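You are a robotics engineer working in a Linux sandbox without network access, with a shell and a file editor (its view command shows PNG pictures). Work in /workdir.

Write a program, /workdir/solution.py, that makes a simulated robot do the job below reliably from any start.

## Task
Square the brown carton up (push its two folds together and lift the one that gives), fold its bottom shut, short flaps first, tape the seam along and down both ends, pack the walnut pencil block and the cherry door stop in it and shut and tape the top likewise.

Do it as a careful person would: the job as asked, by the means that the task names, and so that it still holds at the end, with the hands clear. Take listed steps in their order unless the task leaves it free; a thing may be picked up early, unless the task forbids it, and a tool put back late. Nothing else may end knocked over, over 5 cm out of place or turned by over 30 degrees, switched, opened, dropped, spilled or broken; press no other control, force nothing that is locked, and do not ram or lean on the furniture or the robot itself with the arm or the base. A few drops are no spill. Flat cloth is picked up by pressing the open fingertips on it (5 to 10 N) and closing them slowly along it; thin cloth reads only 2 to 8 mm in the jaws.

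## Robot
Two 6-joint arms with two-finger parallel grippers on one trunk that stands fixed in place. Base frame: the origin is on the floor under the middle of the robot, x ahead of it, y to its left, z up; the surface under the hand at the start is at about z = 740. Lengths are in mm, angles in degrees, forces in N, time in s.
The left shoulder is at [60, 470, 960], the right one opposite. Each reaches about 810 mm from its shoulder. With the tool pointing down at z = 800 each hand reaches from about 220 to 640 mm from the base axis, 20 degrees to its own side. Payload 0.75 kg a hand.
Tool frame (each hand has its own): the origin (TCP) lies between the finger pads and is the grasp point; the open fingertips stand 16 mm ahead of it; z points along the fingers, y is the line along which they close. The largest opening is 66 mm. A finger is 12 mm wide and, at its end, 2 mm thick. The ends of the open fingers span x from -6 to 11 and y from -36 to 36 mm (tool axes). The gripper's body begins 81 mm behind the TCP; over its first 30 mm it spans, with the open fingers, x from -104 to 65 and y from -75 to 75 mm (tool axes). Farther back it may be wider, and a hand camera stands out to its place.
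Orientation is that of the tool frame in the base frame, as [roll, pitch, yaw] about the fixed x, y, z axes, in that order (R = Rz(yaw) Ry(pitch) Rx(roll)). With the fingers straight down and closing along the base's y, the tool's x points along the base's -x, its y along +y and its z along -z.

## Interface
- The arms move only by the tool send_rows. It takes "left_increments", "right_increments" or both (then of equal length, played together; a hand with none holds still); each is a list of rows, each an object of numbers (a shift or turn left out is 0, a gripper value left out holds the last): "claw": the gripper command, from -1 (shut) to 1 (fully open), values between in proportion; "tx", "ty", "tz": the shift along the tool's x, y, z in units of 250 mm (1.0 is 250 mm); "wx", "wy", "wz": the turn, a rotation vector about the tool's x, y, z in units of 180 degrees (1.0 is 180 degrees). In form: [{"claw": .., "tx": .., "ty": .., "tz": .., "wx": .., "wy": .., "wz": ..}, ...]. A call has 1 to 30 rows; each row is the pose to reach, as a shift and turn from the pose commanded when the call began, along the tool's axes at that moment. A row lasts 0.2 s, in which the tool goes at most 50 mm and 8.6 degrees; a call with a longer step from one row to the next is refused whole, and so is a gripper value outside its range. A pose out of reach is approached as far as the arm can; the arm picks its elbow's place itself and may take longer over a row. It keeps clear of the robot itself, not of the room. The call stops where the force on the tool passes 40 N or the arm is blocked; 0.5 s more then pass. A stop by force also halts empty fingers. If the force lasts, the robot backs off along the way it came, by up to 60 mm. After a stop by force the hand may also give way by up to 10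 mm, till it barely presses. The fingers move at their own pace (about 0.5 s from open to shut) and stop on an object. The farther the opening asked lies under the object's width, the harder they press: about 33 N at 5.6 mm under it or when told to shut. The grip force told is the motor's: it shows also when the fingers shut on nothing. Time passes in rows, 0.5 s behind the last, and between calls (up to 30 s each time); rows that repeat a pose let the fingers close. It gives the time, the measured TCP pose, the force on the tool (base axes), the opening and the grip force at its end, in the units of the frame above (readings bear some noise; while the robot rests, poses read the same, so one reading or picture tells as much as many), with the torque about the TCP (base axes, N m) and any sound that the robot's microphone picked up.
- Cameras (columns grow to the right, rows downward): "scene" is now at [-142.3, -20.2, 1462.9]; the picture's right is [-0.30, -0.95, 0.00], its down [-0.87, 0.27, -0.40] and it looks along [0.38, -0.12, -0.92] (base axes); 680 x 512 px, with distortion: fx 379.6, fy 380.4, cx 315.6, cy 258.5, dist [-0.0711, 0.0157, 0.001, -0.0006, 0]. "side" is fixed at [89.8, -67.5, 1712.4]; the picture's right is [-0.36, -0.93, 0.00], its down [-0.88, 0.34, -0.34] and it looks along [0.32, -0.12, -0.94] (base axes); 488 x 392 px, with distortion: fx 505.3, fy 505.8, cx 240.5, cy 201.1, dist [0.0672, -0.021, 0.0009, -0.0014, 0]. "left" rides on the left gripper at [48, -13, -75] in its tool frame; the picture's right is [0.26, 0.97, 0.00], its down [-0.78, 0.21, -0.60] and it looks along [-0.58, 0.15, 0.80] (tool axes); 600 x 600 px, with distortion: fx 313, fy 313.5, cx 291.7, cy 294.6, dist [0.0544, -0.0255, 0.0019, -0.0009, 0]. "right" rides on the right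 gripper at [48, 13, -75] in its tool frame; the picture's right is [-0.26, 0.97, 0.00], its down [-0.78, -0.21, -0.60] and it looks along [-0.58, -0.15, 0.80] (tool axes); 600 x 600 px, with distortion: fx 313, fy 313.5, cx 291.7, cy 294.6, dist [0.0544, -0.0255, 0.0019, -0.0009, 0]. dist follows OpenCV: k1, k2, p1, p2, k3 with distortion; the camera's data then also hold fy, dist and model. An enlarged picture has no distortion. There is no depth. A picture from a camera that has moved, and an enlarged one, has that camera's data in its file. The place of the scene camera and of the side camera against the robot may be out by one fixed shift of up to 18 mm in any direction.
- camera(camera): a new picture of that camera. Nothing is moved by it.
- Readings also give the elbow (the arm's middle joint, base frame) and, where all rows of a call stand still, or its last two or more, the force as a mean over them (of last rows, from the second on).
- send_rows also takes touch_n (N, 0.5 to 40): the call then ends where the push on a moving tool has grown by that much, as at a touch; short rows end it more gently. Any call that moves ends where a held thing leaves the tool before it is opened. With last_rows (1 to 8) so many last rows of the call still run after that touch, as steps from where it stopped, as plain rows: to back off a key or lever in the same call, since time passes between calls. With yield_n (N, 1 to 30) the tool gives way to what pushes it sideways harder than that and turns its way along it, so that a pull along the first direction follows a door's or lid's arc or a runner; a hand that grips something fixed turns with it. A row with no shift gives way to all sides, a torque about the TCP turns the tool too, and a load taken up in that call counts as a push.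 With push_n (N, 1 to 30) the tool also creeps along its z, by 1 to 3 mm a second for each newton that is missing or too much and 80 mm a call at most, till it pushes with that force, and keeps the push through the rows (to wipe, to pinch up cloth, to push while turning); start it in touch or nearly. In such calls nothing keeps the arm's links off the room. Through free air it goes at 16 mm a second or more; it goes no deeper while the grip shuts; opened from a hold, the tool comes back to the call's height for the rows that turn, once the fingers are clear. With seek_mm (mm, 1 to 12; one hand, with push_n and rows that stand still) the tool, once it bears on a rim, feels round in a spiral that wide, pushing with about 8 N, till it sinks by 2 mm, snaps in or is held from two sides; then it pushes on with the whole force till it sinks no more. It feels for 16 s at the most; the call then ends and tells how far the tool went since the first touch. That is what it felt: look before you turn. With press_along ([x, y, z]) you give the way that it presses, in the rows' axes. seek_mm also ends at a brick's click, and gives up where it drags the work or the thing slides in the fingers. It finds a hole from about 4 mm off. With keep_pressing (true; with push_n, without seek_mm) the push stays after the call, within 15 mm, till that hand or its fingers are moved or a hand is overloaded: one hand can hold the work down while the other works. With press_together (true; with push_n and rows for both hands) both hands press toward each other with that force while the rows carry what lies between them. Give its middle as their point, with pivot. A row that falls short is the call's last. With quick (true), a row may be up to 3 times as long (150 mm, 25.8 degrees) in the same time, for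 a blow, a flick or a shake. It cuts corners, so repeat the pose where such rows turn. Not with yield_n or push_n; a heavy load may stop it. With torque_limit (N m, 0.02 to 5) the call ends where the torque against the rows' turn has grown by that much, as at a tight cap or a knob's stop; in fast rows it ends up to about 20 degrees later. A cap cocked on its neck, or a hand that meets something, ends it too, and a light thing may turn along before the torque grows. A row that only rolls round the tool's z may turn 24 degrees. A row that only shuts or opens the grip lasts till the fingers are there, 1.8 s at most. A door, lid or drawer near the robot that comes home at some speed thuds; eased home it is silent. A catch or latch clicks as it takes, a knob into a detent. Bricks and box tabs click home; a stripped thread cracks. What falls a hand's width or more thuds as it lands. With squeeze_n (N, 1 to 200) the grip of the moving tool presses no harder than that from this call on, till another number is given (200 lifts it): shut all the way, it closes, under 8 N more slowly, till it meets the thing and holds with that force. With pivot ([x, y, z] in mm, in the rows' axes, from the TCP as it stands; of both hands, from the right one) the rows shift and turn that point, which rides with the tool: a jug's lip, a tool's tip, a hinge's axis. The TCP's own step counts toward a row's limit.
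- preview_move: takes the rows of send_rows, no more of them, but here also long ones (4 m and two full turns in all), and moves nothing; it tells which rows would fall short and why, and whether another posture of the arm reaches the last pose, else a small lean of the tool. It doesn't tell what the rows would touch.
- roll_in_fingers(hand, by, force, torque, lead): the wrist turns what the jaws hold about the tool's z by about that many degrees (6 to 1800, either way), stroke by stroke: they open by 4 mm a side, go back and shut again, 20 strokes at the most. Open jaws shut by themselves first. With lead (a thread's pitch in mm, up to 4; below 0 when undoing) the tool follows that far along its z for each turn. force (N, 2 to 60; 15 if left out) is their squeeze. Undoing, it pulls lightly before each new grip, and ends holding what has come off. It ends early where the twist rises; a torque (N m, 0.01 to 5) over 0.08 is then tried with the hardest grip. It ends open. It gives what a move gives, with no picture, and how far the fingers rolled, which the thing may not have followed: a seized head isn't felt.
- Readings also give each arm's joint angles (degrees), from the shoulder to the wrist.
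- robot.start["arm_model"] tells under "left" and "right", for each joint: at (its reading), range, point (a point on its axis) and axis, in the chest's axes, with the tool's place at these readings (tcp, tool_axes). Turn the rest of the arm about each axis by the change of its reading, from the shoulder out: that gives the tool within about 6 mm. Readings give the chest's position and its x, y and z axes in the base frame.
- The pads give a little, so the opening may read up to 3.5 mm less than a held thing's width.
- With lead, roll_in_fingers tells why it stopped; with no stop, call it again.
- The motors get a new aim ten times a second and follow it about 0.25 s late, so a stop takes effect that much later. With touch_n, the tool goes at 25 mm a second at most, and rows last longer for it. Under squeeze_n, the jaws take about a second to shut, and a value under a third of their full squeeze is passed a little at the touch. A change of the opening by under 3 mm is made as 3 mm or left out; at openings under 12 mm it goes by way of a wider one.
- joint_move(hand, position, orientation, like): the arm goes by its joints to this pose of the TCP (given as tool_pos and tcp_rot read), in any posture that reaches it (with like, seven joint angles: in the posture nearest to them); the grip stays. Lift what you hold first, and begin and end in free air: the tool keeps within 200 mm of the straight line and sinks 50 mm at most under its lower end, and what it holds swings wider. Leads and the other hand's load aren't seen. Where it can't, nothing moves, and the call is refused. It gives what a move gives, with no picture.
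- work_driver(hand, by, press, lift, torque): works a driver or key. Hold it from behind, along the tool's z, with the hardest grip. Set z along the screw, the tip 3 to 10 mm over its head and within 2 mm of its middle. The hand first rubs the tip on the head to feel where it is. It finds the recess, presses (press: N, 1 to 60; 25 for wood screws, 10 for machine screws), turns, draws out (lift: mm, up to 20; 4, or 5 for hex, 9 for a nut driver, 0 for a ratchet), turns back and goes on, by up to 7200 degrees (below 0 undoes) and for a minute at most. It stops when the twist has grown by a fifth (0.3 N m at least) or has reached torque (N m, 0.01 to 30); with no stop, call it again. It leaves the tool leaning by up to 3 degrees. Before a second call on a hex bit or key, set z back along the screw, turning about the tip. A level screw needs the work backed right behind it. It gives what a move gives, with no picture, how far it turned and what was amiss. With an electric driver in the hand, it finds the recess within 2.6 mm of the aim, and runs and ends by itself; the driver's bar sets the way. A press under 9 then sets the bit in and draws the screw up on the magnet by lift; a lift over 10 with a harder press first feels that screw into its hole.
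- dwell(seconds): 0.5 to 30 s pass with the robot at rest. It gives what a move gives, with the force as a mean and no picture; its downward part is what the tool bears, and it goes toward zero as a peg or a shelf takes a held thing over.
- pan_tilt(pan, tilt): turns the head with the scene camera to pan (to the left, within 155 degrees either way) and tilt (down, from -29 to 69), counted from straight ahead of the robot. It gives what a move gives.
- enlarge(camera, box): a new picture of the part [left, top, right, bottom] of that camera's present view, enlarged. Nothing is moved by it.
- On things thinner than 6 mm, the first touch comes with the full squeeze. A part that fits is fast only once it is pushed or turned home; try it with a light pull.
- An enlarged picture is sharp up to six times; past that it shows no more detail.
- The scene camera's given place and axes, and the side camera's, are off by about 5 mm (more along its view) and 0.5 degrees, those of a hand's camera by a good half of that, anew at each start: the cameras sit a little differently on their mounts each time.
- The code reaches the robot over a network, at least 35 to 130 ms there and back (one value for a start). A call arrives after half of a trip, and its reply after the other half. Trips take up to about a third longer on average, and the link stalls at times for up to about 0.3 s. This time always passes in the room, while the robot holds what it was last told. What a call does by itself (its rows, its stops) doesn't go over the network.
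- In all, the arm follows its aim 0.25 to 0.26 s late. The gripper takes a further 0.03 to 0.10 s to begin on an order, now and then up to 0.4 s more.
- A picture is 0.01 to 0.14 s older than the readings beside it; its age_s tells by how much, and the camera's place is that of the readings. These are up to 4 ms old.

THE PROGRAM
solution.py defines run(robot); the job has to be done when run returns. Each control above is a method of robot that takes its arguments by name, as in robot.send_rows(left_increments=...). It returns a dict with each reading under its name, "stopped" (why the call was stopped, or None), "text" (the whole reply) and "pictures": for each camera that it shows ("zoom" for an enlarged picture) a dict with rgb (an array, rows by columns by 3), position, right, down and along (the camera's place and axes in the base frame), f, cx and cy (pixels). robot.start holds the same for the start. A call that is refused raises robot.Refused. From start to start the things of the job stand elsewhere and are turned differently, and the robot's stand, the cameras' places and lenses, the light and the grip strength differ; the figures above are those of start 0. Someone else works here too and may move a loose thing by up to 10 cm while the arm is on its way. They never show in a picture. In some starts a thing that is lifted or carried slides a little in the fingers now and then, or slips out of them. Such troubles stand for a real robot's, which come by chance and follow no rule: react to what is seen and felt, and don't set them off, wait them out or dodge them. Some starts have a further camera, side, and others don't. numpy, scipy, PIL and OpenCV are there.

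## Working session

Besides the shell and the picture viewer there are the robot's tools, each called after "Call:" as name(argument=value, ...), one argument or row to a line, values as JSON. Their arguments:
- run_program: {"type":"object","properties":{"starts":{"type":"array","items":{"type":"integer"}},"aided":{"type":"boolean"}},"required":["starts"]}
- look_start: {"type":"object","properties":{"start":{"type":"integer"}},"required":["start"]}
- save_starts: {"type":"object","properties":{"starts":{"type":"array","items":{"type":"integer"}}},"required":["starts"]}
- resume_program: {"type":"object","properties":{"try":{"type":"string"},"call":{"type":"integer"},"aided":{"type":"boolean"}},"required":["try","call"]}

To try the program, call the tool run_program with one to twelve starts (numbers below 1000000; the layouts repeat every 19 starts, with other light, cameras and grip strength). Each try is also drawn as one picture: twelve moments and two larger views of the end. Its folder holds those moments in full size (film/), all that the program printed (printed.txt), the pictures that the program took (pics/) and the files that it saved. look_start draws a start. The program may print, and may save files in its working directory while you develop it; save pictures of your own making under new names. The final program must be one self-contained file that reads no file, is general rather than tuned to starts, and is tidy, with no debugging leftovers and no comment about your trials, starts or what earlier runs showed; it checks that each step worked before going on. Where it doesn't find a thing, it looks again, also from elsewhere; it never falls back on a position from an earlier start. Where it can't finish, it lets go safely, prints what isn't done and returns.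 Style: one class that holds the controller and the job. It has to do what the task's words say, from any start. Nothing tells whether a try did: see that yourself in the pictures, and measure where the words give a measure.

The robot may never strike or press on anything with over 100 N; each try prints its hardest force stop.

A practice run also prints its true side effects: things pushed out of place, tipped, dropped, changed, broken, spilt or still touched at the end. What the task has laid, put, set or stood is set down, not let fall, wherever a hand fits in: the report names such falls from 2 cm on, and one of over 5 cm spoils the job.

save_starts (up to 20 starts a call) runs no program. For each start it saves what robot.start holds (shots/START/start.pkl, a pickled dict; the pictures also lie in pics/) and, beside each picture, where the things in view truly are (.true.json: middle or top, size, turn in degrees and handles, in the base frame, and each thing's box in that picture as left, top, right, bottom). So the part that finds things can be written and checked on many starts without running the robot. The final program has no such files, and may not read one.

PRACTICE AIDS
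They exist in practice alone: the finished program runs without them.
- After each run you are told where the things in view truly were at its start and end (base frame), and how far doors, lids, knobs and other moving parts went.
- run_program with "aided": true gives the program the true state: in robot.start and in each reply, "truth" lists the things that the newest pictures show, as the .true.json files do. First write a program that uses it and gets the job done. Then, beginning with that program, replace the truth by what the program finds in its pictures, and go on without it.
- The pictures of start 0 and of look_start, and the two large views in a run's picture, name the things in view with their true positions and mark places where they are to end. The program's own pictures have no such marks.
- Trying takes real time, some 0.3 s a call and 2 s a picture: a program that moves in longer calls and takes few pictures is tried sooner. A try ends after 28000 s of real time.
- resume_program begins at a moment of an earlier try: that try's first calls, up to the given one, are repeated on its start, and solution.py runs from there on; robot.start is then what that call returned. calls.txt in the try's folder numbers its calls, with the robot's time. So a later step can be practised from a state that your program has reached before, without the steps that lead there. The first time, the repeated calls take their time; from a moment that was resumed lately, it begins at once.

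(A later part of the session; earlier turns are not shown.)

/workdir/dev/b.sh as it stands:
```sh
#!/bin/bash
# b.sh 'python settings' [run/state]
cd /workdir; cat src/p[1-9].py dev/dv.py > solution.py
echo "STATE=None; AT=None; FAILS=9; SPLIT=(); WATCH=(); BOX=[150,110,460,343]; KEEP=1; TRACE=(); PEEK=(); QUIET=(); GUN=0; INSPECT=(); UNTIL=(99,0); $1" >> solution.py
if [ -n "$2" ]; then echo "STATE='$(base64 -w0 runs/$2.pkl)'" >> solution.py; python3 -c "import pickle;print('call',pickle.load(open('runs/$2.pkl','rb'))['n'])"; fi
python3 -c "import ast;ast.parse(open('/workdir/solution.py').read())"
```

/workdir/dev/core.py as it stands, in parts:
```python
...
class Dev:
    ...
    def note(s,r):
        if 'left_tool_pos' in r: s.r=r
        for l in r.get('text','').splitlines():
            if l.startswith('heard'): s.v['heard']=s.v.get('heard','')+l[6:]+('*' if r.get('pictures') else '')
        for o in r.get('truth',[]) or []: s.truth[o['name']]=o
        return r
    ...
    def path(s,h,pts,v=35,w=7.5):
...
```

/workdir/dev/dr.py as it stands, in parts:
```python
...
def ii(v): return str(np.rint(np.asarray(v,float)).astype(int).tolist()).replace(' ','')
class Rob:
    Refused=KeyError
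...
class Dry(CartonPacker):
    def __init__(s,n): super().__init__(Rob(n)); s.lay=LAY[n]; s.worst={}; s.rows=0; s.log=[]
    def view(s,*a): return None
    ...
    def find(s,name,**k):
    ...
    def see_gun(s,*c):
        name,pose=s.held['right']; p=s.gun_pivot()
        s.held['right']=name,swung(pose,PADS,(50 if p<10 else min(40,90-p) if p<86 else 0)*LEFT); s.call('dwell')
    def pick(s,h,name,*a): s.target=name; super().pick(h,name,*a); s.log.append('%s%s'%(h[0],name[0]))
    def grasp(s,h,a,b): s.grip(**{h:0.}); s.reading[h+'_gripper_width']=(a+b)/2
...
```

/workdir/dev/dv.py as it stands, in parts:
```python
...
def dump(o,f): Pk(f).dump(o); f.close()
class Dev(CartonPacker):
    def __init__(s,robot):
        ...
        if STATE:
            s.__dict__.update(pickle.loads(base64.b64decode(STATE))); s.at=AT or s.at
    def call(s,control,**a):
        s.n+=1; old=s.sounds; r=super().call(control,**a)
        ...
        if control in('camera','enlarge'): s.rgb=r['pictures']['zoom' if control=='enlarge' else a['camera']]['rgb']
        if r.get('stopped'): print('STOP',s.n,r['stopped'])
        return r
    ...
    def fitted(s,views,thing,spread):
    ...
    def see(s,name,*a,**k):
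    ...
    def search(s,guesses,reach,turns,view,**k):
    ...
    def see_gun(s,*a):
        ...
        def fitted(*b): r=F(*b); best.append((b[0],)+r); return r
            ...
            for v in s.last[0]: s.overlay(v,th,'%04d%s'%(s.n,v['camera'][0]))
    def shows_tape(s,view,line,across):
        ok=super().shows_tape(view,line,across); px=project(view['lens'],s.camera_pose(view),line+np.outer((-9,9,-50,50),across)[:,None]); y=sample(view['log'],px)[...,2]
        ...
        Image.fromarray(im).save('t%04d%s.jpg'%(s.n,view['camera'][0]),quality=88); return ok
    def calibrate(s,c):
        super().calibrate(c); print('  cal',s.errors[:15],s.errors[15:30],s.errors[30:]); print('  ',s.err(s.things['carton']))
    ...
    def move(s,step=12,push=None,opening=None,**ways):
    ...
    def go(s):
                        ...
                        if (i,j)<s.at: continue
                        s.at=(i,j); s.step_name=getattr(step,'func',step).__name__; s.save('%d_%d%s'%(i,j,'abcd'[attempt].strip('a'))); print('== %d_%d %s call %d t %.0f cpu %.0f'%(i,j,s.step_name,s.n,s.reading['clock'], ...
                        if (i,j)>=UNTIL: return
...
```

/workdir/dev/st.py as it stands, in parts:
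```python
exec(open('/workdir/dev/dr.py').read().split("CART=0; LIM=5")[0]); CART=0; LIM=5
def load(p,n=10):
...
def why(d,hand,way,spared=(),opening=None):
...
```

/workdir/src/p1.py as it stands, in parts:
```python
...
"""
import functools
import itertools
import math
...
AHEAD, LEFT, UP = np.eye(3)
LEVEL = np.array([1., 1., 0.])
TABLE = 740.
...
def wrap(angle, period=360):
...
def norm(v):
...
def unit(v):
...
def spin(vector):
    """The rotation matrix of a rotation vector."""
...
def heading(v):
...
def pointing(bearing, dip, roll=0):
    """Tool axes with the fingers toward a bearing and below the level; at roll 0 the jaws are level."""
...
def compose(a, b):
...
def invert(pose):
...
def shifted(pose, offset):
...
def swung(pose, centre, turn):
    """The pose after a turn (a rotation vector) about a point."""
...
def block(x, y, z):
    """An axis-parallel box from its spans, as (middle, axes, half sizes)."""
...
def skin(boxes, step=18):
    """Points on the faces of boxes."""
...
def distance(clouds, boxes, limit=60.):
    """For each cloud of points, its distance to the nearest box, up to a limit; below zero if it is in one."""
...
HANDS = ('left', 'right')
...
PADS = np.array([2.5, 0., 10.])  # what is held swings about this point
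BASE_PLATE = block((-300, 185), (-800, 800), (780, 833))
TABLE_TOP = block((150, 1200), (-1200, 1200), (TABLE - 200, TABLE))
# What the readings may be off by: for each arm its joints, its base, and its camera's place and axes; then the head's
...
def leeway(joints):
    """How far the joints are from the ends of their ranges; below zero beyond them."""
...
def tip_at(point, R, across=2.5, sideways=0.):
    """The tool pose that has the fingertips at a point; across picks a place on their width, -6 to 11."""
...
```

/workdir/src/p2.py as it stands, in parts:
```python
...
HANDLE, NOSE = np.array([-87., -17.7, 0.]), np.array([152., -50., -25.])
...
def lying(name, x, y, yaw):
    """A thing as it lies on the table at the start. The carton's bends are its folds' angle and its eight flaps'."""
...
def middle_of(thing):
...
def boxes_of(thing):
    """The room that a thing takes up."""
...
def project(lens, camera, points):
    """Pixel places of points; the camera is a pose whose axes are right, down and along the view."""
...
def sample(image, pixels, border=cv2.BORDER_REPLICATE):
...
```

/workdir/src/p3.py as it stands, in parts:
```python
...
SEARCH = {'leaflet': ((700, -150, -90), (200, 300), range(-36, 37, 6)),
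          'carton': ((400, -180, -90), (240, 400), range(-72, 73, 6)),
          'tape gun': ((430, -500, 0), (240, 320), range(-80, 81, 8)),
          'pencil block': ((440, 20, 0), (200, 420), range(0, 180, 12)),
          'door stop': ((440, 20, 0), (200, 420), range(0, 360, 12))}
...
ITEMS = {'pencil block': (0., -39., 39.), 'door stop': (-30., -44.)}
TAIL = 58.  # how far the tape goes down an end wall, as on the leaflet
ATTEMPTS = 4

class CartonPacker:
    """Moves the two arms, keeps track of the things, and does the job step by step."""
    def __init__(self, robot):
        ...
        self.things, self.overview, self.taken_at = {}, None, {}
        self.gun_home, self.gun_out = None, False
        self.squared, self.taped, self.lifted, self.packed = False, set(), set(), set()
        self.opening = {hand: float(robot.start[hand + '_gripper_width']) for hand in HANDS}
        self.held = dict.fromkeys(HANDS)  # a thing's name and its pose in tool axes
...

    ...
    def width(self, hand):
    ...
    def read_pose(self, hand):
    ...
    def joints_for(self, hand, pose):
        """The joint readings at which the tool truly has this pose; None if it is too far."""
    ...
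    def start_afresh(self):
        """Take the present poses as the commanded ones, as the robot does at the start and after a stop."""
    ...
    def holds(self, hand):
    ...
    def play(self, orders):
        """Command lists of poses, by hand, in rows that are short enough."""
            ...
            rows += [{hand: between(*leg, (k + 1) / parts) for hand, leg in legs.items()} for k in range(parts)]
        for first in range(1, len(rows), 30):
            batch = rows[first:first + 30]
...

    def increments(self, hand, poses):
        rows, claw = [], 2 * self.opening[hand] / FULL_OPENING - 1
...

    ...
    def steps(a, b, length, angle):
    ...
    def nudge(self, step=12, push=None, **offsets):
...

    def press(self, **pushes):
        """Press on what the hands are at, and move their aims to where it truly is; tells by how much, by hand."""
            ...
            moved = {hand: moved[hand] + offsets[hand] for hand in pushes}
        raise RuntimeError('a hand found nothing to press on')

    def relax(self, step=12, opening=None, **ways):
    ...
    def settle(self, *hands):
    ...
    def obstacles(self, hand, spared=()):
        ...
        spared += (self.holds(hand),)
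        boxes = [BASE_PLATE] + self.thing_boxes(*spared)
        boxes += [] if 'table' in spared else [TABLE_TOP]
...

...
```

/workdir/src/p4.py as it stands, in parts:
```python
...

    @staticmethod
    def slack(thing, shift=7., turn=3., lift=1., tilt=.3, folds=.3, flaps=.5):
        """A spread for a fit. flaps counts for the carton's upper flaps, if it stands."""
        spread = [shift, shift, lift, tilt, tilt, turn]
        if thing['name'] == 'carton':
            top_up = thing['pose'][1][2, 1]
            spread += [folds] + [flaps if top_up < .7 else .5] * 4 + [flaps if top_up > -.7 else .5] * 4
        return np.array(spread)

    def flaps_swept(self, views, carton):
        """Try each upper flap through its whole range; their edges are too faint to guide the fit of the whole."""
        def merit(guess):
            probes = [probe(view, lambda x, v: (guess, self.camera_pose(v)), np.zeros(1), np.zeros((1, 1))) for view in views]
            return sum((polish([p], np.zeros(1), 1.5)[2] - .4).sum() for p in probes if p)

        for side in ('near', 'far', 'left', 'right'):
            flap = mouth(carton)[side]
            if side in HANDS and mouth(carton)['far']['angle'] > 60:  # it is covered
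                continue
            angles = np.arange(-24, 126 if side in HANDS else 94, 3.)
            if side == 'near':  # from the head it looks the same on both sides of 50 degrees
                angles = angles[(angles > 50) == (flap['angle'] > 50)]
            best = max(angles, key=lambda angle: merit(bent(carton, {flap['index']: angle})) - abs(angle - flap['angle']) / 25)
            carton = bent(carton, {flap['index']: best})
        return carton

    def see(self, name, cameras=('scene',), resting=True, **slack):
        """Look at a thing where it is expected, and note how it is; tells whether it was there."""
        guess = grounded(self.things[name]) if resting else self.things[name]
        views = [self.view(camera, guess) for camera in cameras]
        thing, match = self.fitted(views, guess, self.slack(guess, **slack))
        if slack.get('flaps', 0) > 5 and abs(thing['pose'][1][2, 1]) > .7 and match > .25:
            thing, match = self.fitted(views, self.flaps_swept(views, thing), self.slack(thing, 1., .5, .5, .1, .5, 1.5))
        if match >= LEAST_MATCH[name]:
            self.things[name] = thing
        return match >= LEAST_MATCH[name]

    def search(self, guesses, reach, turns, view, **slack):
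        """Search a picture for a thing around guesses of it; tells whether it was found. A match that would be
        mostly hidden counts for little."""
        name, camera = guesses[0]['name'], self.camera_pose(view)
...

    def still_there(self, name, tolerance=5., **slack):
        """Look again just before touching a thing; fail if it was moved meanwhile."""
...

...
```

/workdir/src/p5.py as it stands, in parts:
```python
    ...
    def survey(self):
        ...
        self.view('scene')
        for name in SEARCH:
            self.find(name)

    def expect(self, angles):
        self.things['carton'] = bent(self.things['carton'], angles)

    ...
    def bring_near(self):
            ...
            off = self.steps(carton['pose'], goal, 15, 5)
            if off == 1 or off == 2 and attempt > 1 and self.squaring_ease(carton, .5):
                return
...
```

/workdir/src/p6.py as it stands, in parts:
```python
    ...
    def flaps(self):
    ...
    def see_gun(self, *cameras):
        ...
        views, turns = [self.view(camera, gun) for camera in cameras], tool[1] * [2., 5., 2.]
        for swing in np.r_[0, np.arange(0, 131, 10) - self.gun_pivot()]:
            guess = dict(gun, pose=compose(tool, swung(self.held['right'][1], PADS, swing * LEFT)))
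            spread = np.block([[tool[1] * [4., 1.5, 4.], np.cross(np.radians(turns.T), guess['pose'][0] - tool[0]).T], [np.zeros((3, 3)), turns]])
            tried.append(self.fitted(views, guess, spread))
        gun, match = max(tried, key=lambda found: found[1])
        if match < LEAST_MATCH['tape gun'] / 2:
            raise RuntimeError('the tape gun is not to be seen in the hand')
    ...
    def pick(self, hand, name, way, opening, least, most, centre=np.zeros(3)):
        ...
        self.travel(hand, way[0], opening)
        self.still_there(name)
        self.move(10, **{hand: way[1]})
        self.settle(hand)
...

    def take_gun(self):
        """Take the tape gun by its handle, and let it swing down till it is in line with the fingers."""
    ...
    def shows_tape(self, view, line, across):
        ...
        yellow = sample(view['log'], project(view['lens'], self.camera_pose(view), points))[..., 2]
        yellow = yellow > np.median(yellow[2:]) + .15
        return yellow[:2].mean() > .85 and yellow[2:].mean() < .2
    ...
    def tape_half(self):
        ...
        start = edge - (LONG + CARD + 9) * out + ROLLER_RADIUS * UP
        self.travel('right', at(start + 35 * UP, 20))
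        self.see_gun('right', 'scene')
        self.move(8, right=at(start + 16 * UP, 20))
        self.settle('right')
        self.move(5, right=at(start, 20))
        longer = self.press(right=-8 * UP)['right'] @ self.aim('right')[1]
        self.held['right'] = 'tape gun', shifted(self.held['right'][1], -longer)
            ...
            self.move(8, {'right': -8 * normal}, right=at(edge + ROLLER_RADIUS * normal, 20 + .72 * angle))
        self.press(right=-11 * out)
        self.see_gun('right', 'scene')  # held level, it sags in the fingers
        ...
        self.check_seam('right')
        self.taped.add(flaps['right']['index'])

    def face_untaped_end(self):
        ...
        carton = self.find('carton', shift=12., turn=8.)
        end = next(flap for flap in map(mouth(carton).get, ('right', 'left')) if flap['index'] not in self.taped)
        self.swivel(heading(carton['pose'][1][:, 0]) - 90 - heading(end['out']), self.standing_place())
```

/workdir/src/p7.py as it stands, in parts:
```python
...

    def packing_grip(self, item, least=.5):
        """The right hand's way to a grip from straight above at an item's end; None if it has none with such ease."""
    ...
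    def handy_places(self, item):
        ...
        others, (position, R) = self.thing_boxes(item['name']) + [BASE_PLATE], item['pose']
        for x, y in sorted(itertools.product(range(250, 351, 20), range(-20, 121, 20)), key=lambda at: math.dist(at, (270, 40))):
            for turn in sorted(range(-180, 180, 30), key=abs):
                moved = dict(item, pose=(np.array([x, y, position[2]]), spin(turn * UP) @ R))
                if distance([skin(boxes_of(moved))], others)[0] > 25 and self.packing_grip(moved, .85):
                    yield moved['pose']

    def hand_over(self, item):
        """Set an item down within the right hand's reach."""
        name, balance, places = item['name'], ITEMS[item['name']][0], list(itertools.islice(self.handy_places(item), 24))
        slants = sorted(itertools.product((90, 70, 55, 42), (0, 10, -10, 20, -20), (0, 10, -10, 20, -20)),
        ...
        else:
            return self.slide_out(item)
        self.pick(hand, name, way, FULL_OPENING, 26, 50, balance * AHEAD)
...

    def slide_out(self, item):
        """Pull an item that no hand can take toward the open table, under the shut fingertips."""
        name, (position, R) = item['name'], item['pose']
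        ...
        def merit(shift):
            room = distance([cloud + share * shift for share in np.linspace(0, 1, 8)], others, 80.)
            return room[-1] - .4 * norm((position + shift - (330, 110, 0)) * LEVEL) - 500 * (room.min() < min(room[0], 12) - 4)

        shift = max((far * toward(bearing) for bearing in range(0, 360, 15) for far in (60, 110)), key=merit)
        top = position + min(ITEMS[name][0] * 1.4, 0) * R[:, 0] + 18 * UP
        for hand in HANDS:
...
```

```bash
cd /workdir; cp -r src /tmp/src_bak_093; cat > /tmp/e.py <<'P'
import sys; sys.path.insert(0,'/tmp'); from ed import *
sub('p1',"import functools\n","import contextlib\nimport functools\n")
sub('p1',"TABLE_TOP =","ARM_FEET = [block((-20, 135), (y - 75, y + 75), (833, 1000)) for y in (470, -470)]\nTABLE_TOP =")
sub('p3',"ATTEMPTS = 4","ATTEMPTS = 6")
sub('p3',"""        self.gun_home, self.gun_out = None, False
        self.squared, self.taped, self.lifted, self.packed = False, set(), set(), set()
""","""        self.table_edge, self.gun_home, self.gun_out = None, None, False
        self.squared, self.lifted, self.packed = False, set(), set()
        self.taped = {}  # by short flap: whether the tape that was laid toward that end was seen to hold
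""")
cut('p3',"        for first in range(1, len(rows), 30):","    def increments(",'''        del rows[0]
        while rows:
            reply = self.call('send_rows', **{hand + '_increments': self.increments(hand, [row[hand] for row in rows[:30]])
                                              for hand in orders})
            stopped = reply['stopped']
            short = re.search(r'(\\w+) hand out of reach.*?row (\\d+).*?short by ([\\d.]+) mm', reply['text'])
            freed = re.search(r'row (\\d+) \\((\\w+) hand\\): the held thing left', stopped or '')
            if freed and self.opening[freed[2]]:  # open fingers were only wedged apart
                rest = {hand: [row.get(hand, self.sent[hand]) for row in rows[int(freed[1]) - 1:]] for hand in HANDS}
                self.sent = {hand: self.read_pose(hand) for hand in HANDS}
                return self.play(rest)
            played = int(short[2]) if short else min(30, len(rows))
            self.sent.update(rows[played - 1])
            del rows[:played]
            if short:  # the call has ended at that row, with the command where the arm got to
                asked = self.sent[short[1]]
                self.sent[short[1]] = shifted(asked, float(short[3]) * unit(self.read_pose(short[1])[0] - asked[0]))
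            if stopped:
                self.start_afresh()
            for hand in HANDS:
                if self.held[hand] and (self.width(hand) < 12 or freed and freed[2] == hand):
                    name, self.held[hand] = self.holds(hand), None
                    position, R = self.things[name]['pose']
                    self.things[name] = lying(name, *position[:2], heading(R[:, 1]) - 90)
                    raise RuntimeError('the %s has slipped out of the hand' % name)
            if stopped or short and float(short[3]) > 20:
                raise RuntimeError('a move was stopped: ' + (stopped or short[0]))

''')
sub('p3','''    def press(self, **pushes):''','''    def press(self, firmly=True, **pushes):''')
sub('p3','''        raise RuntimeError('a hand found nothing to press on')
''','''        if firmly and max(map(norm, offsets.values())) > 4:
            raise RuntimeError('a hand found nothing to press on')
        return moved
''')
sub('p3',"boxes = [BASE_PLATE] + self.thing_boxes(*spared)","boxes = [BASE_PLATE] + ARM_FEET + self.thing_boxes(*spared)")
cut('p4',"    def still_there(","    def calibrate(",'''    def still_there(self, name, tolerance=5., cameras=('scene',), **slack):
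        """Look again just before touching a thing, till a camera shows it; fail if it was moved meanwhile."""
        before = self.things[name]
        seen = any(self.see(name, (camera,), **slack) for camera in cameras)
        if not seen or self.steps(before['pose'], self.things[name]['pose'], tolerance, tolerance) > 1:
            raise RuntimeError('the %s is no longer where it was' % name)

    def find_table_edge(self):
        """How near to the robot the table surely reaches: as near as its green mat, or the nearest thing."""
        view, lines = self.view('scene'), np.arange(400, 195, -5.)
        points = np.array([[(x, y, TABLE) for y in range(-600, 301, 10)] for x in lines])
        green = (sample(view['log'], project(view['lens'], self.camera_pose(view), points))[..., 1] < -.1).sum(1) > 8
        self.table_edge = min([*lines[np.logical_and.accumulate(green)]] + [middle_of(thing)[0] for thing in self.things.values()]) - 10

''')
sub('p5',"""        for name in SEARCH:
            self.find(name)

    def expect""","""        for name in SEARCH:
            self.find(name)
        self.find_table_edge()

    def expect""")
sub('p5',"off == 2 and attempt > 1 and self.squaring_ease(carton, .5)","off == 2 and attempt > 1 and self.squaring_ease(carton, .8 - .15 * attempt)")
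# gun
sub('p6',"""np.r_[0, np.arange(0, 131, 10) - self.gun_pivot()]""","""np.r_[0, np.arange(0, 181, 12) - self.gun_pivot()]""")
sub('p6',"""            tried.append(self.fitted(views, guess, spread))
        gun, match = max(tried, key=lambda found: found[1])
""","""            tried.append((*self.fitted(views, guess, spread), swing))
        gun, match, _ = max(tried, key=lambda found: found[1] - abs(found[2]) / 700)
""")
sub('p6',"""        self.still_there(name)
        self.move(10, **{hand: way[1]})""","""        self.still_there(name, 7., ('scene', hand))
        self.move(10, **{hand: way[1]})""")
cut('p6',"    def take_gun(self):","    def shows_tape(",'''    @staticmethod
    def rearing(gun, hold, swing, turn=0., shift=np.zeros(3)):
        """A hand's poses from a hold of the lying gun on, while that rears up on its nose and swings so far in the
        fingers. At the end the gun hangs free, turned and shifted by so much."""
        position, R = gun
        nose, across = (position + R @ NOSE) * LEVEL + TABLE * UP, np.cross(UP, R[:, 0])
        pads, way = compose(hold, (PADS, np.eye(3)))[0], []
        for tilt, lift in ((0, 0), (12, 0), (24, 0), (36, 0), (48, 0), (62, 0), (76, 8), (80, 40)):
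            pose, share = swung(swung(hold, pads, -swing * min(1, tilt / 48) * across), nose, tilt * across), min(1, tilt / 62)
            way.append(shifted(swung(pose, nose, turn * share ** 2 * UP), share * shift + lift * UP))
        return way

    def gun_ways(self, gun):
        """The ways in which the right hand might take the lying gun, the plainest first."""
        position, R = gun['pose']
        bearing, handle = heading(R[:, 0]), (position + R @ HANDLE) * LEVEL + (TABLE + 18) * UP
        inward = ((600, -560, 0) - position - R @ NOSE) * LEVEL
        for roll, drawn, dip, turn in itertools.product((0, 180) if R[2, 2] > 0 else (180, 0), (0, .5, 1), (90, 75, 60, 105),
                                                        sorted({0, np.clip(bearing, -20, 20) - bearing}, key=abs)):
            hold = tip_at(handle, pointing(bearing, dip, roll))
            yield [shifted(hold, 65 * UP)] + self.rearing(gun['pose'], hold, dip, turn, drawn * inward)

    def take_gun(self):
        """Take the tape gun by its handle, and let it swing into line with the fingers."""
        for _ in range(4):
            if self.holds('right'):
                self.put_gun_back()
            gun = self.find('tape gun')
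            if not self.gun_home or not self.gun_out and self.steps(self.gun_home, gun['pose'], 35, 26) > 1:
                self.gun_home = gun['pose']  # if someone has moved it, that is its place now
            self.gun_out, way = True, self.choose('right', self.gun_ways(gun), ('tape gun', 'table'), 56)
            if not way:
                self.slide_out(gun, np.array([450., -520., 0.]))
                continue
            self.pick('right', 'tape gun', way, 56, 14, 30, HANDLE)
            self.held['right'] = 'tape gun', swung(self.held['right'][1], PADS, wrap(90 - self.gun_pivot()) * LEFT)
            self.move(8, right=way[2:])
            self.see_gun('right')
            if abs(self.gun_pivot() - 90) < 12 and self.held['right'][1][1][1, 1] > 0:
                return
        raise RuntimeError('the tape gun does not come into line with the fingers')

    def put_gun_back(self):
        """Set the gun's nose on the table, and lower its handle while it swings back in the fingers."""
        with contextlib.suppress(RuntimeError):
            self.see_gun('right', 'scene')
        swing = wrap(self.gun_pivot() - 180 * (self.held['right'][1][1][1, 1] < 0))
        grip = invert(swung(self.held['right'][1], PADS, -swing * LEFT))
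        way = self.choose('right', (self.rearing(home, compose(home, grip), abs(swing), 0, ahead * AHEAD)[::-1]
                                    for turn in (0, 11, -11, 21, -21) for ahead in (0, 50, -50)
                                    for home in [swung(self.gun_home, self.gun_home[0], turn * UP)]), ('table',))
        if not way:
            raise RuntimeError("the tape gun's place is out of reach")
        self.travel('right', way[0])
        self.move(8, right=way[1:4])
        self.held['right'] = None
        self.things['tape gun'] = dict(self.things['tape gun'], pose=compose(way[-1], invert(grip)))
        self.move(8, right=way[4:])
        self.grip(right=56.)
        self.nudge(20, right=90 * UP)

    def return_gun(self):
        for _ in range(3):
            self.put_away()
            if self.steps(self.find('tape gun', shift=12., turn=6.)['pose'], self.gun_home, 35, 26) == 1:
                self.gun_out = False
                return
            self.take_gun()
        raise RuntimeError('the tape gun is not in its place')

''')
sub('p6',"np.median(yellow[2:]) + .15","np.median(yellow[2:]) + .07")
sub('p6',"""        self.travel('right', at(start + 35 * UP, 20))
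        self.see_gun('right', 'scene')
        self.move(8, right=at(start + 16 * UP, 20))
        self.settle('right')
        self.move(5, right=at(start, 20))
""","""        tilt = next((tilt for tilt in (20, 24, 28) if leeway(self.joints_for('right', at(start + 40 * UP, tilt))) > 10), 34)
        self.travel('right', at(start + 35 * UP, tilt))
        self.see_gun('right', 'scene')
        self.move(8, right=at(start + 16 * UP, tilt))
        self.settle('right')
        self.move(5, right=at(start, tilt))
        self.taped[flaps['right']['index']] = False
""")
sub('p6',"self.press(right=-11 * out)","self.press(False, right=-8 * out)")
sub('p6',"self.taped.add(flaps['right']['index'])","self.taped[flaps['right']['index']] = True")
sub('p6',"if flap['index'] not in self.taped)","if not self.taped.get(flap['index']))")
# packing
sub('p7',"""        for x, y in sorted(itertools.product(range(250, 351, 20), range(-20, 121, 20)), key=lambda at: math.dist(at, (270, 40))):
            for turn in sorted(range(-180, 180, 30), key=abs):
                moved = dict(item, pose=(np.array([x, y, position[2]]), spin(turn * UP) @ R))
                if distance([skin(boxes_of(moved))], others)[0] > 25 and self.packing_grip(moved, .85):
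""","""        for x, y in sorted(itertools.product(range(250, 411, 20), range(-20, 121, 20)), key=lambda at: math.dist(at, (270, 40))):
            for turn in sorted(range(-180, 180, 30), key=abs):
                moved = dict(item, pose=(np.array([x, y, position[2]]), spin(turn * UP) @ R))
                cloud = skin(boxes_of(moved))
                if cloud[:, 0].min() > self.table_edge and distance([cloud], others)[0] > 25 and self.packing_grip(moved, .85):
""")
sub('p7',"return self.slide_out(item)","return self.slide_out(item, np.array([max(330, self.table_edge + 70), 110., 0.]))")
sub('p7','''    def slide_out(self, item):
        """Pull an item that no hand can take toward the open table, under the shut fingertips."""''','''    def slide_out(self, item, goal):
        """Pull a thing that no hand can take toward a place on the open table, under the shut fingertips."""''')
sub('p7',"""            return room[-1] - .4 * norm((position + shift - (330, 110, 0)) * LEVEL) - 500 * (room.min() < min(room[0], 12) - 4)
""","""            risky = room.min() < min(room[0], 12) - 4 or (position + shift)[0] < self.table_edge + 40
            return room[-1] - .4 * norm((position + shift - goal) * LEVEL) - 500 * risky
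""")
sub('p7',"top = position + min(ITEMS[name][0] * 1.4, 0) * R[:, 0] + 18 * UP","top = position + {'door stop': -42, 'tape gun': 18}.get(name, 0) * R[:, 0] + (position[2] - TABLE) * UP")
P
python3 /tmp/e.py
python3 - <<'P'
s=open('/workdir/dev/dv.py').read()
s=s.replace("'abcd'[attempt]","'abcdefgh'[attempt]")
s=s.replace("        if r.get('stopped'): print('STOP'","        for l in r.get('text','').splitlines():\n            if 'out of reach' in l: print('SHORT',s.n,getattr(s,'step_name',''),l[:5],l[l.find('can:')+4:][:110])\n        if r.get('stopped'): print('STOP'")
open('/workdir/dev/dv.py','w').write(s)
s=open('/workdir/dev/dr.py').read()
s=s.replace("""        name,pose=s.held['right']; p=s.gun_pivot()
        s.held['right']=name,swung(pose,PADS,(50 if p<10 else min(40,90-p) if p<86 else 0)*LEFT); s.call('dwell')""","        s.call('dwell')\n    def find_table_edge(s): s.table_edge=EDGE[s.nn]")
s=s.replace("s.lay=LAY[n];","s.lay=LAY[n]; s.nn=n;").replace("class Rob:","EDGE=pickle.load(open('/workdir/dev/edge.pkl','rb'))\nclass Rob:")
open('/workdir/dev/dr.py','w').write(s)
P
cat > /tmp/t.py <<'P'
import pickle,glob
exec(compile(''.join(open(f).read() for f in sorted(glob.glob('/workdir/src/p[1-9].py'))),'job','exec'))
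LAY=pickle.load(open('/workdir/dev/lay.pkl','rb')); E={}
for n in list(range(19))+list(range(200,240)):
    st=pickle.load(open(f'/workdir/shots/{n}/start.pkl','rb'))
    class R:
        start=st
        def camera(s,camera): return st
    d=CartonPacker(R()); d.things={k:lying(k,*v) for k,v in LAY[n%19].items()}; d.find_table_edge(); E.setdefault(n%19,[]).append(int(d.table_edge))
print(E); pickle.dump({k:max(v) for k,v in E.items()},open('/workdir/dev/edge.pkl','wb'))
P
python3 /tmp/t.py
(python3 dev/dr.py '[9,16,0,1,14]' > /tmp/d1.txt 2>&1 &  python3 dev/dr.py '[15,6,8,12,2]' > /tmp/d2.txt 2>&1; wait); cat /tmp/d1.txt /tmp/d2.txt | cut -c1-200
```

```text
{0: [230, 210, 220], 1: [265, 255, 245], 2: [210, 210, 225], 3: [225, 225, 235], 4: [210, 205, 200], 5: [205, 215, 220], 6: [270, 250, 265], 7: [210, 205, 230], 8: [265, 260, 275], 9: [315, 320, 325], 10: [225, 220, 210, 200], 11: [270, 270, 255, 265], 12: [275, 265, 265], 13: [260, 265, 265], 14: [205, 195, 215], 15: [245, 260, 250], 16: [295, 300, 315], 17: [260, 275, 265], 18: [210, 225, 200]}
9 36s rows 4017 [395,-175] [395,-150] [395,-150] [395,-150] FAIL the door stop does not come within reach ['pack:1894']
16 26s rows 3919 [370,-265] [395,-150] [395,-150] [395,-150] FAIL the door stop does not come within reach ['pack:1894']
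0 33s rows 6683 [395,-265] [395,-150] [395,-150] [395,-150] ld rd lp rp
1 36s rows 6891 [395,-295] [395,-170] [395,-170] [395,-170] ld rd lp rp
14 35s rows 6553 [370,-145] [375,-150] [375,-150] [375,-150] ld rd lp rp
tape_half:14 r joint 1 [(3, 9)]
tape_half:18 r arm 5 [(6, 0), (6, 1), (6, 9), (6, 14)]
tape_half:20 r arm 5 [(6, 0), (6, 1), (6, 9), (6, 14)]
tape_half:22 r arm 5 [(9, 0), (9, 1), (9, 9), (9, 14)]
put_gun_back:11 r joint 1 [(5, 9)]
swivel:24 l joint 4 [(4, 0), (4, 1), (4, 9), (4, 16)]
slide_out:21 l things 2 [(-1, 9), (-1, 16)]
slide_out:22 l things 2 [(-1, 9), (-1, 16)]
slide_out:23 l things 2 [(-1, 9), (-1, 16)]
slide_out:25 l things 2 [(-1, 9), (-1, 16)]
pick:2 r joint 2 [(3, 0), (4, 1)]
lower_in:9 r joint 1 [(1, 0)]
lower_in:11 r things 3 [(1, 0), (1, 1), (1, 14)]
lower_in:13 r things 3 [(2, 0), (2, 1), (2, 14)]
swivel:26 r joint 3 [(1, 14), (4, 0), (4, 1)]
swivel:27 r joint 3 [(1, 14), (4, 0), (4, 1)]
tear_off:3 r joint 1 [(3, 1)]
swivel:31 l things 1 [(9, 14)]
swivel:29 r joint 1 [(4, 14)]
15 32s rows 6724 [395,-175] [395,-150] [395,-150] [395,-150] ld rd lp rp
6 32s rows 6871 [370,-310] [395,-160] [395,-160] [395,-160] ld rd lp rp
8 33s rows 4373 [420,-175] [395,-150] [395,-150] [395,-150] FAIL the pencil block does not come within reach ['pack:1894'] ld rd
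12 37s rows 6673 [370,-250] [395,-150] [395,-150] [395,-150] ld rd lp rp
2 37s rows 6745 [370,-85] [395,-150] [395,-150] [395,-150] ld rd lp rp
tape_half:14 r joint 5 [(2, 8), (3, 15), (4, 12), (5, 2)]
tape_half:18 r arm 5 [(6, 2), (6, 6), (6, 8), (6, 12)]
tape_half:20 r arm 5 [(6, 2), (6, 6), (6, 8), (6, 12)]
tape_half:22 r arm 5 [(9, 2), (9, 6), (9, 8), (9, 12)]
swivel:24 l joint 4 [(4, 2), (4, 8), (4, 12), (4, 15)]
lower_in:9 r joint 2 [(2, 8), (4, 15)]
lower_in:11 r things 4 [(1, 2), (1, 6), (1, 12), (1, 15)]
lower_in:13 r things 4 [(2, 2), (2, 6), (2, 12), (2, 15)]
swivel:26 r joint 4 [(4, 2), (4, 6), (4, 12), (4, 15)]
swivel:27 r joint 4 [(4, 2), (4, 6), (4, 12), (4, 15)]
tear_off:3 r joint 1 [(5, 6)]
pick:4 l joint 1 [(3, 6)]
pick:6 l joint 1 [(3, 6)]
hand_over:17 l joint 1 [(3, 6)]
slide_out:21 l things 1 [(-1, 8)]
slide_out:22 l things 1 [(-1, 8)]
slide_out:23 l things 1 [(-1, 8)]
slide_out:25 l things 1 [(-1, 8)]
fold_far_flap:8 r things 1 [(9, 2)]
```

```bash
cat > /tmp/t.py <<'P'
exec(open('/workdir/dev/st.py').read())
d=load('091_start111/s_12_0',16); d.table_edge=300; d.taped={}; print({k:ii(v['pose'][0]) for k,v in d.things.items()},ii(middle_of(d.things['carton'])))
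d.things.pop('pencil block')
for name in ('door stop',):
  for y in range(-20,81,20):
    row=[]
    for x in range(290,431,20):
        best=(-1,0)
        for yaw in range(-180,180,30):
            it=lying(name,x,y,yaw); cloud=skin(boxes_of(it))
            if distance([cloud],d.thing_boxes(name))[0]<25: continue
            e=max(d.ease('right',d.taking(it,end,23,180*(end<0)),(name,),66) for end in ITEMS[name][1:])
            if e>best[0]+.01: best=(e,yaw)
        row.append('%4.1f@%4d'%best)
    print(y,*row)
it=lying('door stop',350,20,0)
for dip in (90,80,68): print(dip,why(d,'right',d.taking(it,-44,23,180,dip),('door stop',),66), why(d,'right',d.taking(lying('door stop',340,60,90),-44,23,180,dip),('door stop',),66),why(d,'right',d.taking(lying('door stop',340,20,-135),-44,23,180,dip),('door stop',),66))
P
python3 /tmp/t.py
```

```text
{'leaflet': '[796,-290,871]', 'carton': '[324,-153,793]', 'tape gun': '[493,-660,768]', 'pencil block': '[581,55,759]', 'door stop': '[408,81,757]'} [399,-151,793]
-20 -1.0@   0 -1.0@   0 -1.0@   0 -1.0@   0 -1.0@   0 -1.0@   0 -1.0@   0 -1.0@   0
0  1.0@-120 -0.1@-150 -1.0@   0 -1.0@   0 -1.0@   0 -1.0@   0 -1.0@   0 -1.0@   0
20  1.0@   0  1.0@   0  1.0@   0 -0.2@   0 -0.2@   0 -0.2@   0 -0.2@   0 -0.2@   0
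40  1.0@   0  1.0@ -30  1.0@ -30  0.7@ -30  0.2@   0  0.2@   0  0.2@   0 -0.2@  30
60  1.0@   0  1.0@   0  1.0@   0  0.9@   0  0.6@   0  0.0@  30 -0.0@  30 -1.0@   0
80  1.0@   0  1.0@  30  1.0@  30  1.0@  30  0.6@  30 -0.0@  60 -1.0@   0 -1.0@   0
90 lee [111,19,37,173,52,54] room 0 lee [115,16,31,173,49,29] room 0 far
80 lee [115,15,27,168,42,48] room 0 lee [113,6,5,168,28,27] room -1 lee [115,12,26,170,57,163] room 10
68 lee [118,7,9,159,28,45] room -1 far lee [113,21,45,164,38,157] room 0
```

```bash
cd /workdir; cat > /tmp/e.py <<'P'
import sys,pickle; sys.path.insert(0,'/tmp'); from ed import *
sub('p4','''"""How near to the robot the table surely reaches: as near as its green mat, or the nearest thing."""''','''"""How near to the robot the table reaches: a little nearer than its green mat, or than the nearest thing."""''')
sub('p4',"for thing in self.things.values()]) - 10","for thing in self.things.values()]) - 25")
cut('p7',"        for x, y in sorted(itertools.product(range(250, 411, 20)","    def hand_over(",'''        spots = itertools.product(np.arange(0, 101, 20) + max(250, self.table_edge + 35), range(0, 141, 20))
        for x, y in sorted(spots, key=lambda at: math.dist(at, (270, 50))):
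            for turn in sorted(range(-180, 180, 30), key=abs):
                moved = dict(item, pose=(np.array([x, y, position[2]]), spin(turn * UP) @ R))
                cloud = skin(boxes_of(moved))
                if cloud[:, 0].min() > self.table_edge - 15 and distance([cloud], others)[0] > 25 and self.packing_grip(moved, .8):
                    yield moved['pose']

''')
sub('p7',"itertools.islice(self.handy_places(item), 24)","itertools.islice(self.handy_places(item), 40)")
sub('p7',"max(330, self.table_edge + 70)","max(330, self.table_edge + 80)")
sub('p7',"self.table_edge + 40\n","self.table_edge + 55\n")
E=pickle.load(open('/workdir/dev/edge.pkl','rb')); pickle.dump({k:v-15 for k,v in E.items()},open('/workdir/dev/edge.pkl','wb'))
P
python3 /tmp/e.py; (python3 dev/dr.py '[9,8,3,4,5,7,10]' > /tmp/d1.txt 2>&1 &  python3 dev/dr.py '[16,11,13,17,18,12,1]' > /tmp/d2.txt 2>&1; wait); cat /tmp/d1.txt /tmp/d2.txt | cut -c1-200 | grep -E 'rows|gun|pick|hand_over|set_down|slide'
```

```text
9 52s rows 4476 [395,-175] [395,-150] [395,-150] [395,-150] FAIL the pencil block does not come within reach ['pack:1895'] ld rd
8 35s rows 6640 [420,-175] [395,-150] [395,-150] [395,-150] ld rd lp rp
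3 32s rows 6705 [395,-235] [395,-150] [395,-150] [395,-150] ld rd lp rp
4 31s rows 6667 [370,-280] [385,-160] [385,-160] [385,-160] ld rd lp rp
5 28s rows 6639 [395,-175] [395,-150] [395,-150] [395,-150] ld rd lp rp
7 31s rows 6653 [370,-175] [395,-150] [395,-150] [395,-150] ld rd lp rp
10 25s rows 6660 [370,-235] [395,-150] [395,-150] [395,-150] ld rd lp rp
put_gun_back:11 r joint 1 [(5, 9)]
slide_out:21 l things 1 [(-1, 9)]
slide_out:22 l things 1 [(-1, 9)]
slide_out:23 l things 1 [(-1, 9)]
slide_out:25 l things 1 [(-1, 9)]
pick:2 r joint 1 [(1, 8)]
16 29s rows 3919 [370,-265] [395,-150] [395,-150] [395,-150] FAIL the door stop does not come within reach ['pack:1895']
11 41s rows 6729 [395,-175] [395,-150] [395,-150] [395,-150] ld rd lp rp
13 35s rows 6671 [395,-145] [395,-150] [395,-150] [395,-150] ld rd lp rp
17 36s rows 6779 [395,-175] [395,-150] [395,-150] [395,-150] ld rd lp rp
18 33s rows 6522 [400,-240] [395,-150] [395,-150] [395,-150] ld rd lp rp
12 29s rows 6647 [370,-250] [395,-150] [395,-150] [395,-150] ld rd lp rp
1 28s rows 6868 [395,-295] [395,-170] [395,-170] [395,-170] ld rd lp rp
slide_out:21 l things 1 [(-1, 16)]
slide_out:22 l things 1 [(-1, 16)]
slide_out:23 l things 1 [(-1, 16)]
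slide_out:25 l things 1 [(-1, 16)]
```

```bash
cat > /tmp/t.py <<'P'
exec(open('/workdir/dev/st.py').read())
for n,name in((9,'pencil block'),(16,'door stop'),(16,'pencil block')):
    d=load('091_start111/s_12_0',n); d.table_edge=EDGE[n]; d.taped={}
    for k in('pencil block','door stop','leaflet','tape gun'): d.things[k]=lying(k,*LAY[n][k])
    if name=='pencil block': d.things.pop('door stop')
    it=d.things[name]; P=list(d.handy_places(it)); print(n,name,LAY[n][name],LAY[n]['pencil block'],d.table_edge,[(int(p[0][0]),int(p[0][1]),int(heading(p[1][:,0]))) for p in P])
    for dip in (90,70,55,42):
        print(dip,[round(float(d.ease('left',d.taking(it,ITEMS[name][0],13,t,dip),(name,'table'),66)),1) for t in(0,180)],[round(float(max([-1]+[d.ease('left',d.taking(dict(it,pose=p),ITEMS[name][0],13,t,dip),(name,'table'),66) for p in P])),1) for t in(0,180)])
P
python3 /tmp/t.py
```

```text
9 pencil block (533.0, 277.0, 61.0) (533.0, 277.0, 61.0) 310 []
90 [1.0, 1.0] [-1.0, -1.0]
70 [1.0, 1.0] [-1.0, -1.0]
55 [1.0, 1.0] [-1.0, -1.0]
42 [1.0, 1.0] [-1.0, -1.0]
16 door stop (408.0, 71.0, -91.0) (579.0, 45.0, 11.0) 300 [(355, 60, -1), (355, 80, 28)]
90 [1.0, 1.0] [1.0, 1.0]
70 [1.0, 1.0] [1.0, 1.0]
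55 [1.0, -1.0] [1.0, 1.0]
42 [1.0, -1.0] [0.9, 1.0]
16 pencil block (579.0, 45.0, 11.0) (579.0, 45.0, 11.0) 300 [(355, 40, -18), (355, 40, 161), (355, 60, 11), (355, 60, -169), (355, 80, 41), (355, 80, -139)]
90 [-1.0, -1.0] [1.0, 1.0]
70 [-1.0, -1.0] [1.0, 1.0]
55 [-1.0, -1.0] [1.0, 1.0]
42 [-0.2, -1.0] [1.0, 1.0]
```

```bash
cd /workdir; cat > /tmp/e.py <<'P'
import sys,pickle; sys.path.insert(0,'/tmp'); from ed import *
sub('p7',"def packing_grip(self, item, least=.5):","def packing_grip(self, item, least=.4):")
sub('p7',"""        spots = itertools.product(np.arange(0, 101, 20) + max(250, self.table_edge + 35), range(0, 141, 20))
""","""        spots = itertools.product(np.array([0, 10, 20, 40, 60]) + max(250, self.table_edge + 35), range(0, 141, 20))
""")
sub('p7',"self.table_edge - 15 and distance([cloud], others)[0] > 25 and self.packing_grip(moved, .8)","self.table_edge - 25 and distance([cloud], others)[0] > 25 and self.packing_grip(moved, .7)")
sub('p7',"for turn in sorted(range(-180, 180, 30), key=abs):","for turn in sorted(range(-180, 180, 20), key=abs):")
sub('p7',"itertools.islice(self.handy_places(item), 40)","itertools.islice(self.handy_places(item), 50)")
P
python3 /tmp/e.py; (python3 dev/dr.py '[9,8,6]' > /tmp/d1.txt 2>&1 &  python3 dev/dr.py '[16,0,14]' > /tmp/d2.txt 2>&1; wait); cat /tmp/d1.txt /tmp/d2.txt | cut -c1-200 | grep -E 'rows|gun|pick|hand_over|set_down|slide'; dev/b.sh "FAILS=8"
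```

```text
9 34s rows 6741 [395,-175] [395,-150] [395,-150] [395,-150] ld rd lp rp
8 38s rows 6644 [420,-175] [395,-150] [395,-150] [395,-150] ld rd lp rp
6 60s rows 6899 [370,-310] [395,-160] [395,-160] [395,-160] ld rd lp rp
put_gun_back:11 r joint 1 [(5, 9)]
pick:4 l joint 1 [(3, 6)]
pick:6 l joint 1 [(3, 6)]
hand_over:17 l joint 1 [(3, 6)]
16 26s rows 6675 [370,-265] [395,-150] [395,-150] [395,-150] ld rd lp rp
0 31s rows 6637 [395,-265] [395,-150] [395,-150] [395,-150] ld rd lp rp
14 55s rows 6571 [370,-145] [375,-150] [375,-150] [375,-150] ld rd lp rp
```

```bash
cd /workdir; python3 - <<'P'
s=open('/workdir/dev/dv.py').read()
s=s.replace("s.at=AT or s.at\n","s.at=AT or s.at; s.table_edge=s.table_edge or 250\n            if isinstance(s.taped,set): s.taped=dict.fromkeys(s.taped,True)\n")
open('/workdir/dev/dv.py','w').write(s)
P
dev/b.sh "FAILS=1; UNTIL=(9,0)" 091_start124/s_7_3
```

```text
call 329
```

Call:
resume_program(
  try="091_start124",
  call=329,
  aided=true,
)

```text
start 124: the program ran to its end; ended at 896 s after 65 calls; force stops 0; side effects: order back bottom is still touched; order front bottom is still touched; picture: runs/094_start124/film.png
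truly, at the start (base frame, mm): brown carton middle [396.0, -148.0, 742.0], turned -96.0 degrees; walnut pencil block middle [483.0, 112.0, 759.0], turned 60.0 degrees; brown carton inside top [351.0, -143.0, 818.0], turned -96.0 degrees; cherry door stop middle [347.0, 109.0, 757.0], turned 14.0 degrees; brown carton left wall middle [399.0, -118.0, 748.0], turned to 2.0 degrees (shut 90.0, open 0.0); brown carton front bottom flap middle [307.0, -139.0, 742.0], turned to 0.0 degrees (shut 90.0, open 0.0); brown carton back wall middle [381.0, -297.0, 751.0], turned to 178.0 degrees (shut 90.0, open 0.0); brown carton left bottom flap middle [314.0, -109.0, 748.0], turned to 0.0 degrees (shut 90.0, open 0.0); brown carton back bottom flap middle [293.0, -288.0, 751.0], turned to 0.0 degrees (shut 90.0, open 0.0); brown carton front top flap middle [484.0, -156.0, 742.0], turned to 0.0 degrees (shut 90.0, open 0.0); brown carton left top flap middle [483.0, -126.0, 748.0], turned to 0.0 degrees (shut 90.0, open 0.0); brown carton back top flap middle [469.0, -306.0, 751.0], turned to 0.0 degrees (shut 90.0, open 0.0); red tape gun middle [428.0, -499.0, 769.0], turned -1.0 degrees; carton leaflet middle [714.0, -190.0, 873.0], turned -99.0 degrees
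truly, at the end (base frame, mm): brown carton middle [312.0, -141.0, 866.0], turned -93.0 degrees; walnut pencil block middle [483.0, 112.0, 759.0], turned 60.0 degrees; brown carton inside top [388.0, -145.0, 911.0], turned -93.0 degrees; cherry door stop middle [347.0, 109.0, 757.0], turned 14.0 degrees; brown carton left bottom flap middle [391.0, -77.0, 913.0], turned to 90.1 degrees (shut 90.0, open 0.0); brown carton left wall middle [393.0, -39.0, 866.0], turned to 89.3 degrees (shut 90.0, open 0.0); brown carton front bottom flap middle [350.0, -143.0, 917.0], turned to 90.3 degrees (shut 90.0, open 0.0); brown carton back bottom flap middle [427.0, -148.0, 917.0], turned to 90.3 degrees (shut 90.0, open 0.0); brown carton back wall middle [465.0, -150.0, 866.0], turned to 90.7 degrees (shut 90.0, open 0.0); brown carton left top flap middle [394.0, -39.0, 781.0], turned to 0.0 degrees (shut 90.0, open 0.0); brown carton right bottom flap middle [385.0, -214.0, 913.0], turned to 90.2 degrees (shut 90.0, open 0.0); brown carton front top flap middle [313.0, -141.0, 778.0], turned to 1.6 degrees (shut 90.0, open 0.0); brown carton back top flap middle [464.0, -150.0, 778.0], turned to 2.0 degrees (shut 90.0, open 0.0); brown carton right wall middle [383.0, -252.0, 866.0], turned to 89.3 degrees (shut 90.0, open 0.0); brown carton right top flap middle [383.0, -251.0, 782.0], turned to 1.8 degrees (shut 90.0, open 0.0); carton leaflet middle [714.0, -190.0, 873.0], turned -99.0 degrees
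truly, parts that move: brown carton left wall turns from 90 (shut) to 0 (open) degrees: 2 at the start, 2 to 134.6 on the way, 89.3 at the end; brown carton front bottom flap turns from 90 (shut) to 0 (open) degrees: 0 at the start, -2.5 to 90.4 on the way, 90.3 at the end; brown carton back wall turns from 90 (shut) to 0 (open) degrees: 178 at the start, 45.4 to 178 on the way, 90.7 at the end; brown carton left bottom flap turns from 90 (shut) to 0 (open) degrees: 0 at the start, 0 to 137.1 on the way, 90.1 at the end; brown carton back bottom flap turns from 90 (shut) to 0 (open) degrees: 0 at the start, -13.8 to 90.4 on the way, 90.3 at the end; brown carton front top flap turns from 90 (shut) to 0 (open) degrees: 0 at the start, 0 to 3 on the way, 1.6 at the end; brown carton left top flap turns from 90 (shut) to 0 (open) degrees: 0 at the start, 0 to 0 on the way, 0 at the end; brown carton back top flap turns from 90 (shut) to 0 (open) degrees: 0 at the start, -0.2 to 6.7 on the way, 2 at the end
,89,87,2,0,1,0] true [89,?,?,90,90,?,?,0,2] err [5,0,1] [6,0,0]
  375 see carton 0.67 at [394,-146,867] yaw -92 bends [89,90,88,89,87,2,0,1,0] true [89,?,?,90,90,?,?,0,2] err [5,0,1] [6,0,0]
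== 7_3 take_gun call 381 t 876 cpu 14
  382 see tape gun 0.08 FAIL at [378,-502,768] yaw -1 err [-5,-91,-18] -85 tilt 0/90
  383 search tape gun FAIL
  383 search tape gun FAIL
  384 see tape gun 0.07 FAIL at [379,-501,768] yaw 0 err [-4,-90,-18] -84 tilt 0/90
  386 see tape gun 0.07 FAIL at [379,-501,768] yaw 0 err [-4,-90,-18] -84 tilt 0/90
  387 search tape gun FAIL
  387 search tape gun FAIL
  388 see tape gun 0.07 FAIL at [376,-501,767] yaw -1 err [-7,-90,-19] -85 tilt 0/90
  390 see tape gun 0.08 FAIL at [379,-501,768] yaw 0 err [-4,-90,-18] -84 tilt 0/90
  391 search tape gun FAIL
  391 search tape gun FAIL
  392 see tape gun 0.06 FAIL at [380,-498,768] yaw 0
!! 394 7_3 the tape gun is not to be seen take_gun:1632 find:1045 [89,90,90,90,90,2,2,0,2]



....................................................................................................................................................................................................................................................................................................................................................................................................................................................................................................................................................................................................................................................................................................................................................................................................................................................................................................................................................................................................................................................................................................................................................................................................................................................................................................................................................
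!! 366 7_4 the tape gun has slipped out of the hand tape_half:1748 tear_off:1711 relax:807 [89,90,90,90,90,2,4,0,2]
!! 394 7_3 the tape gun is not to be seen take_gun:1632 find:1045 [89,90,90,90,90,2,2,0,2]
== end at (7, 0) call 394 t 896
```

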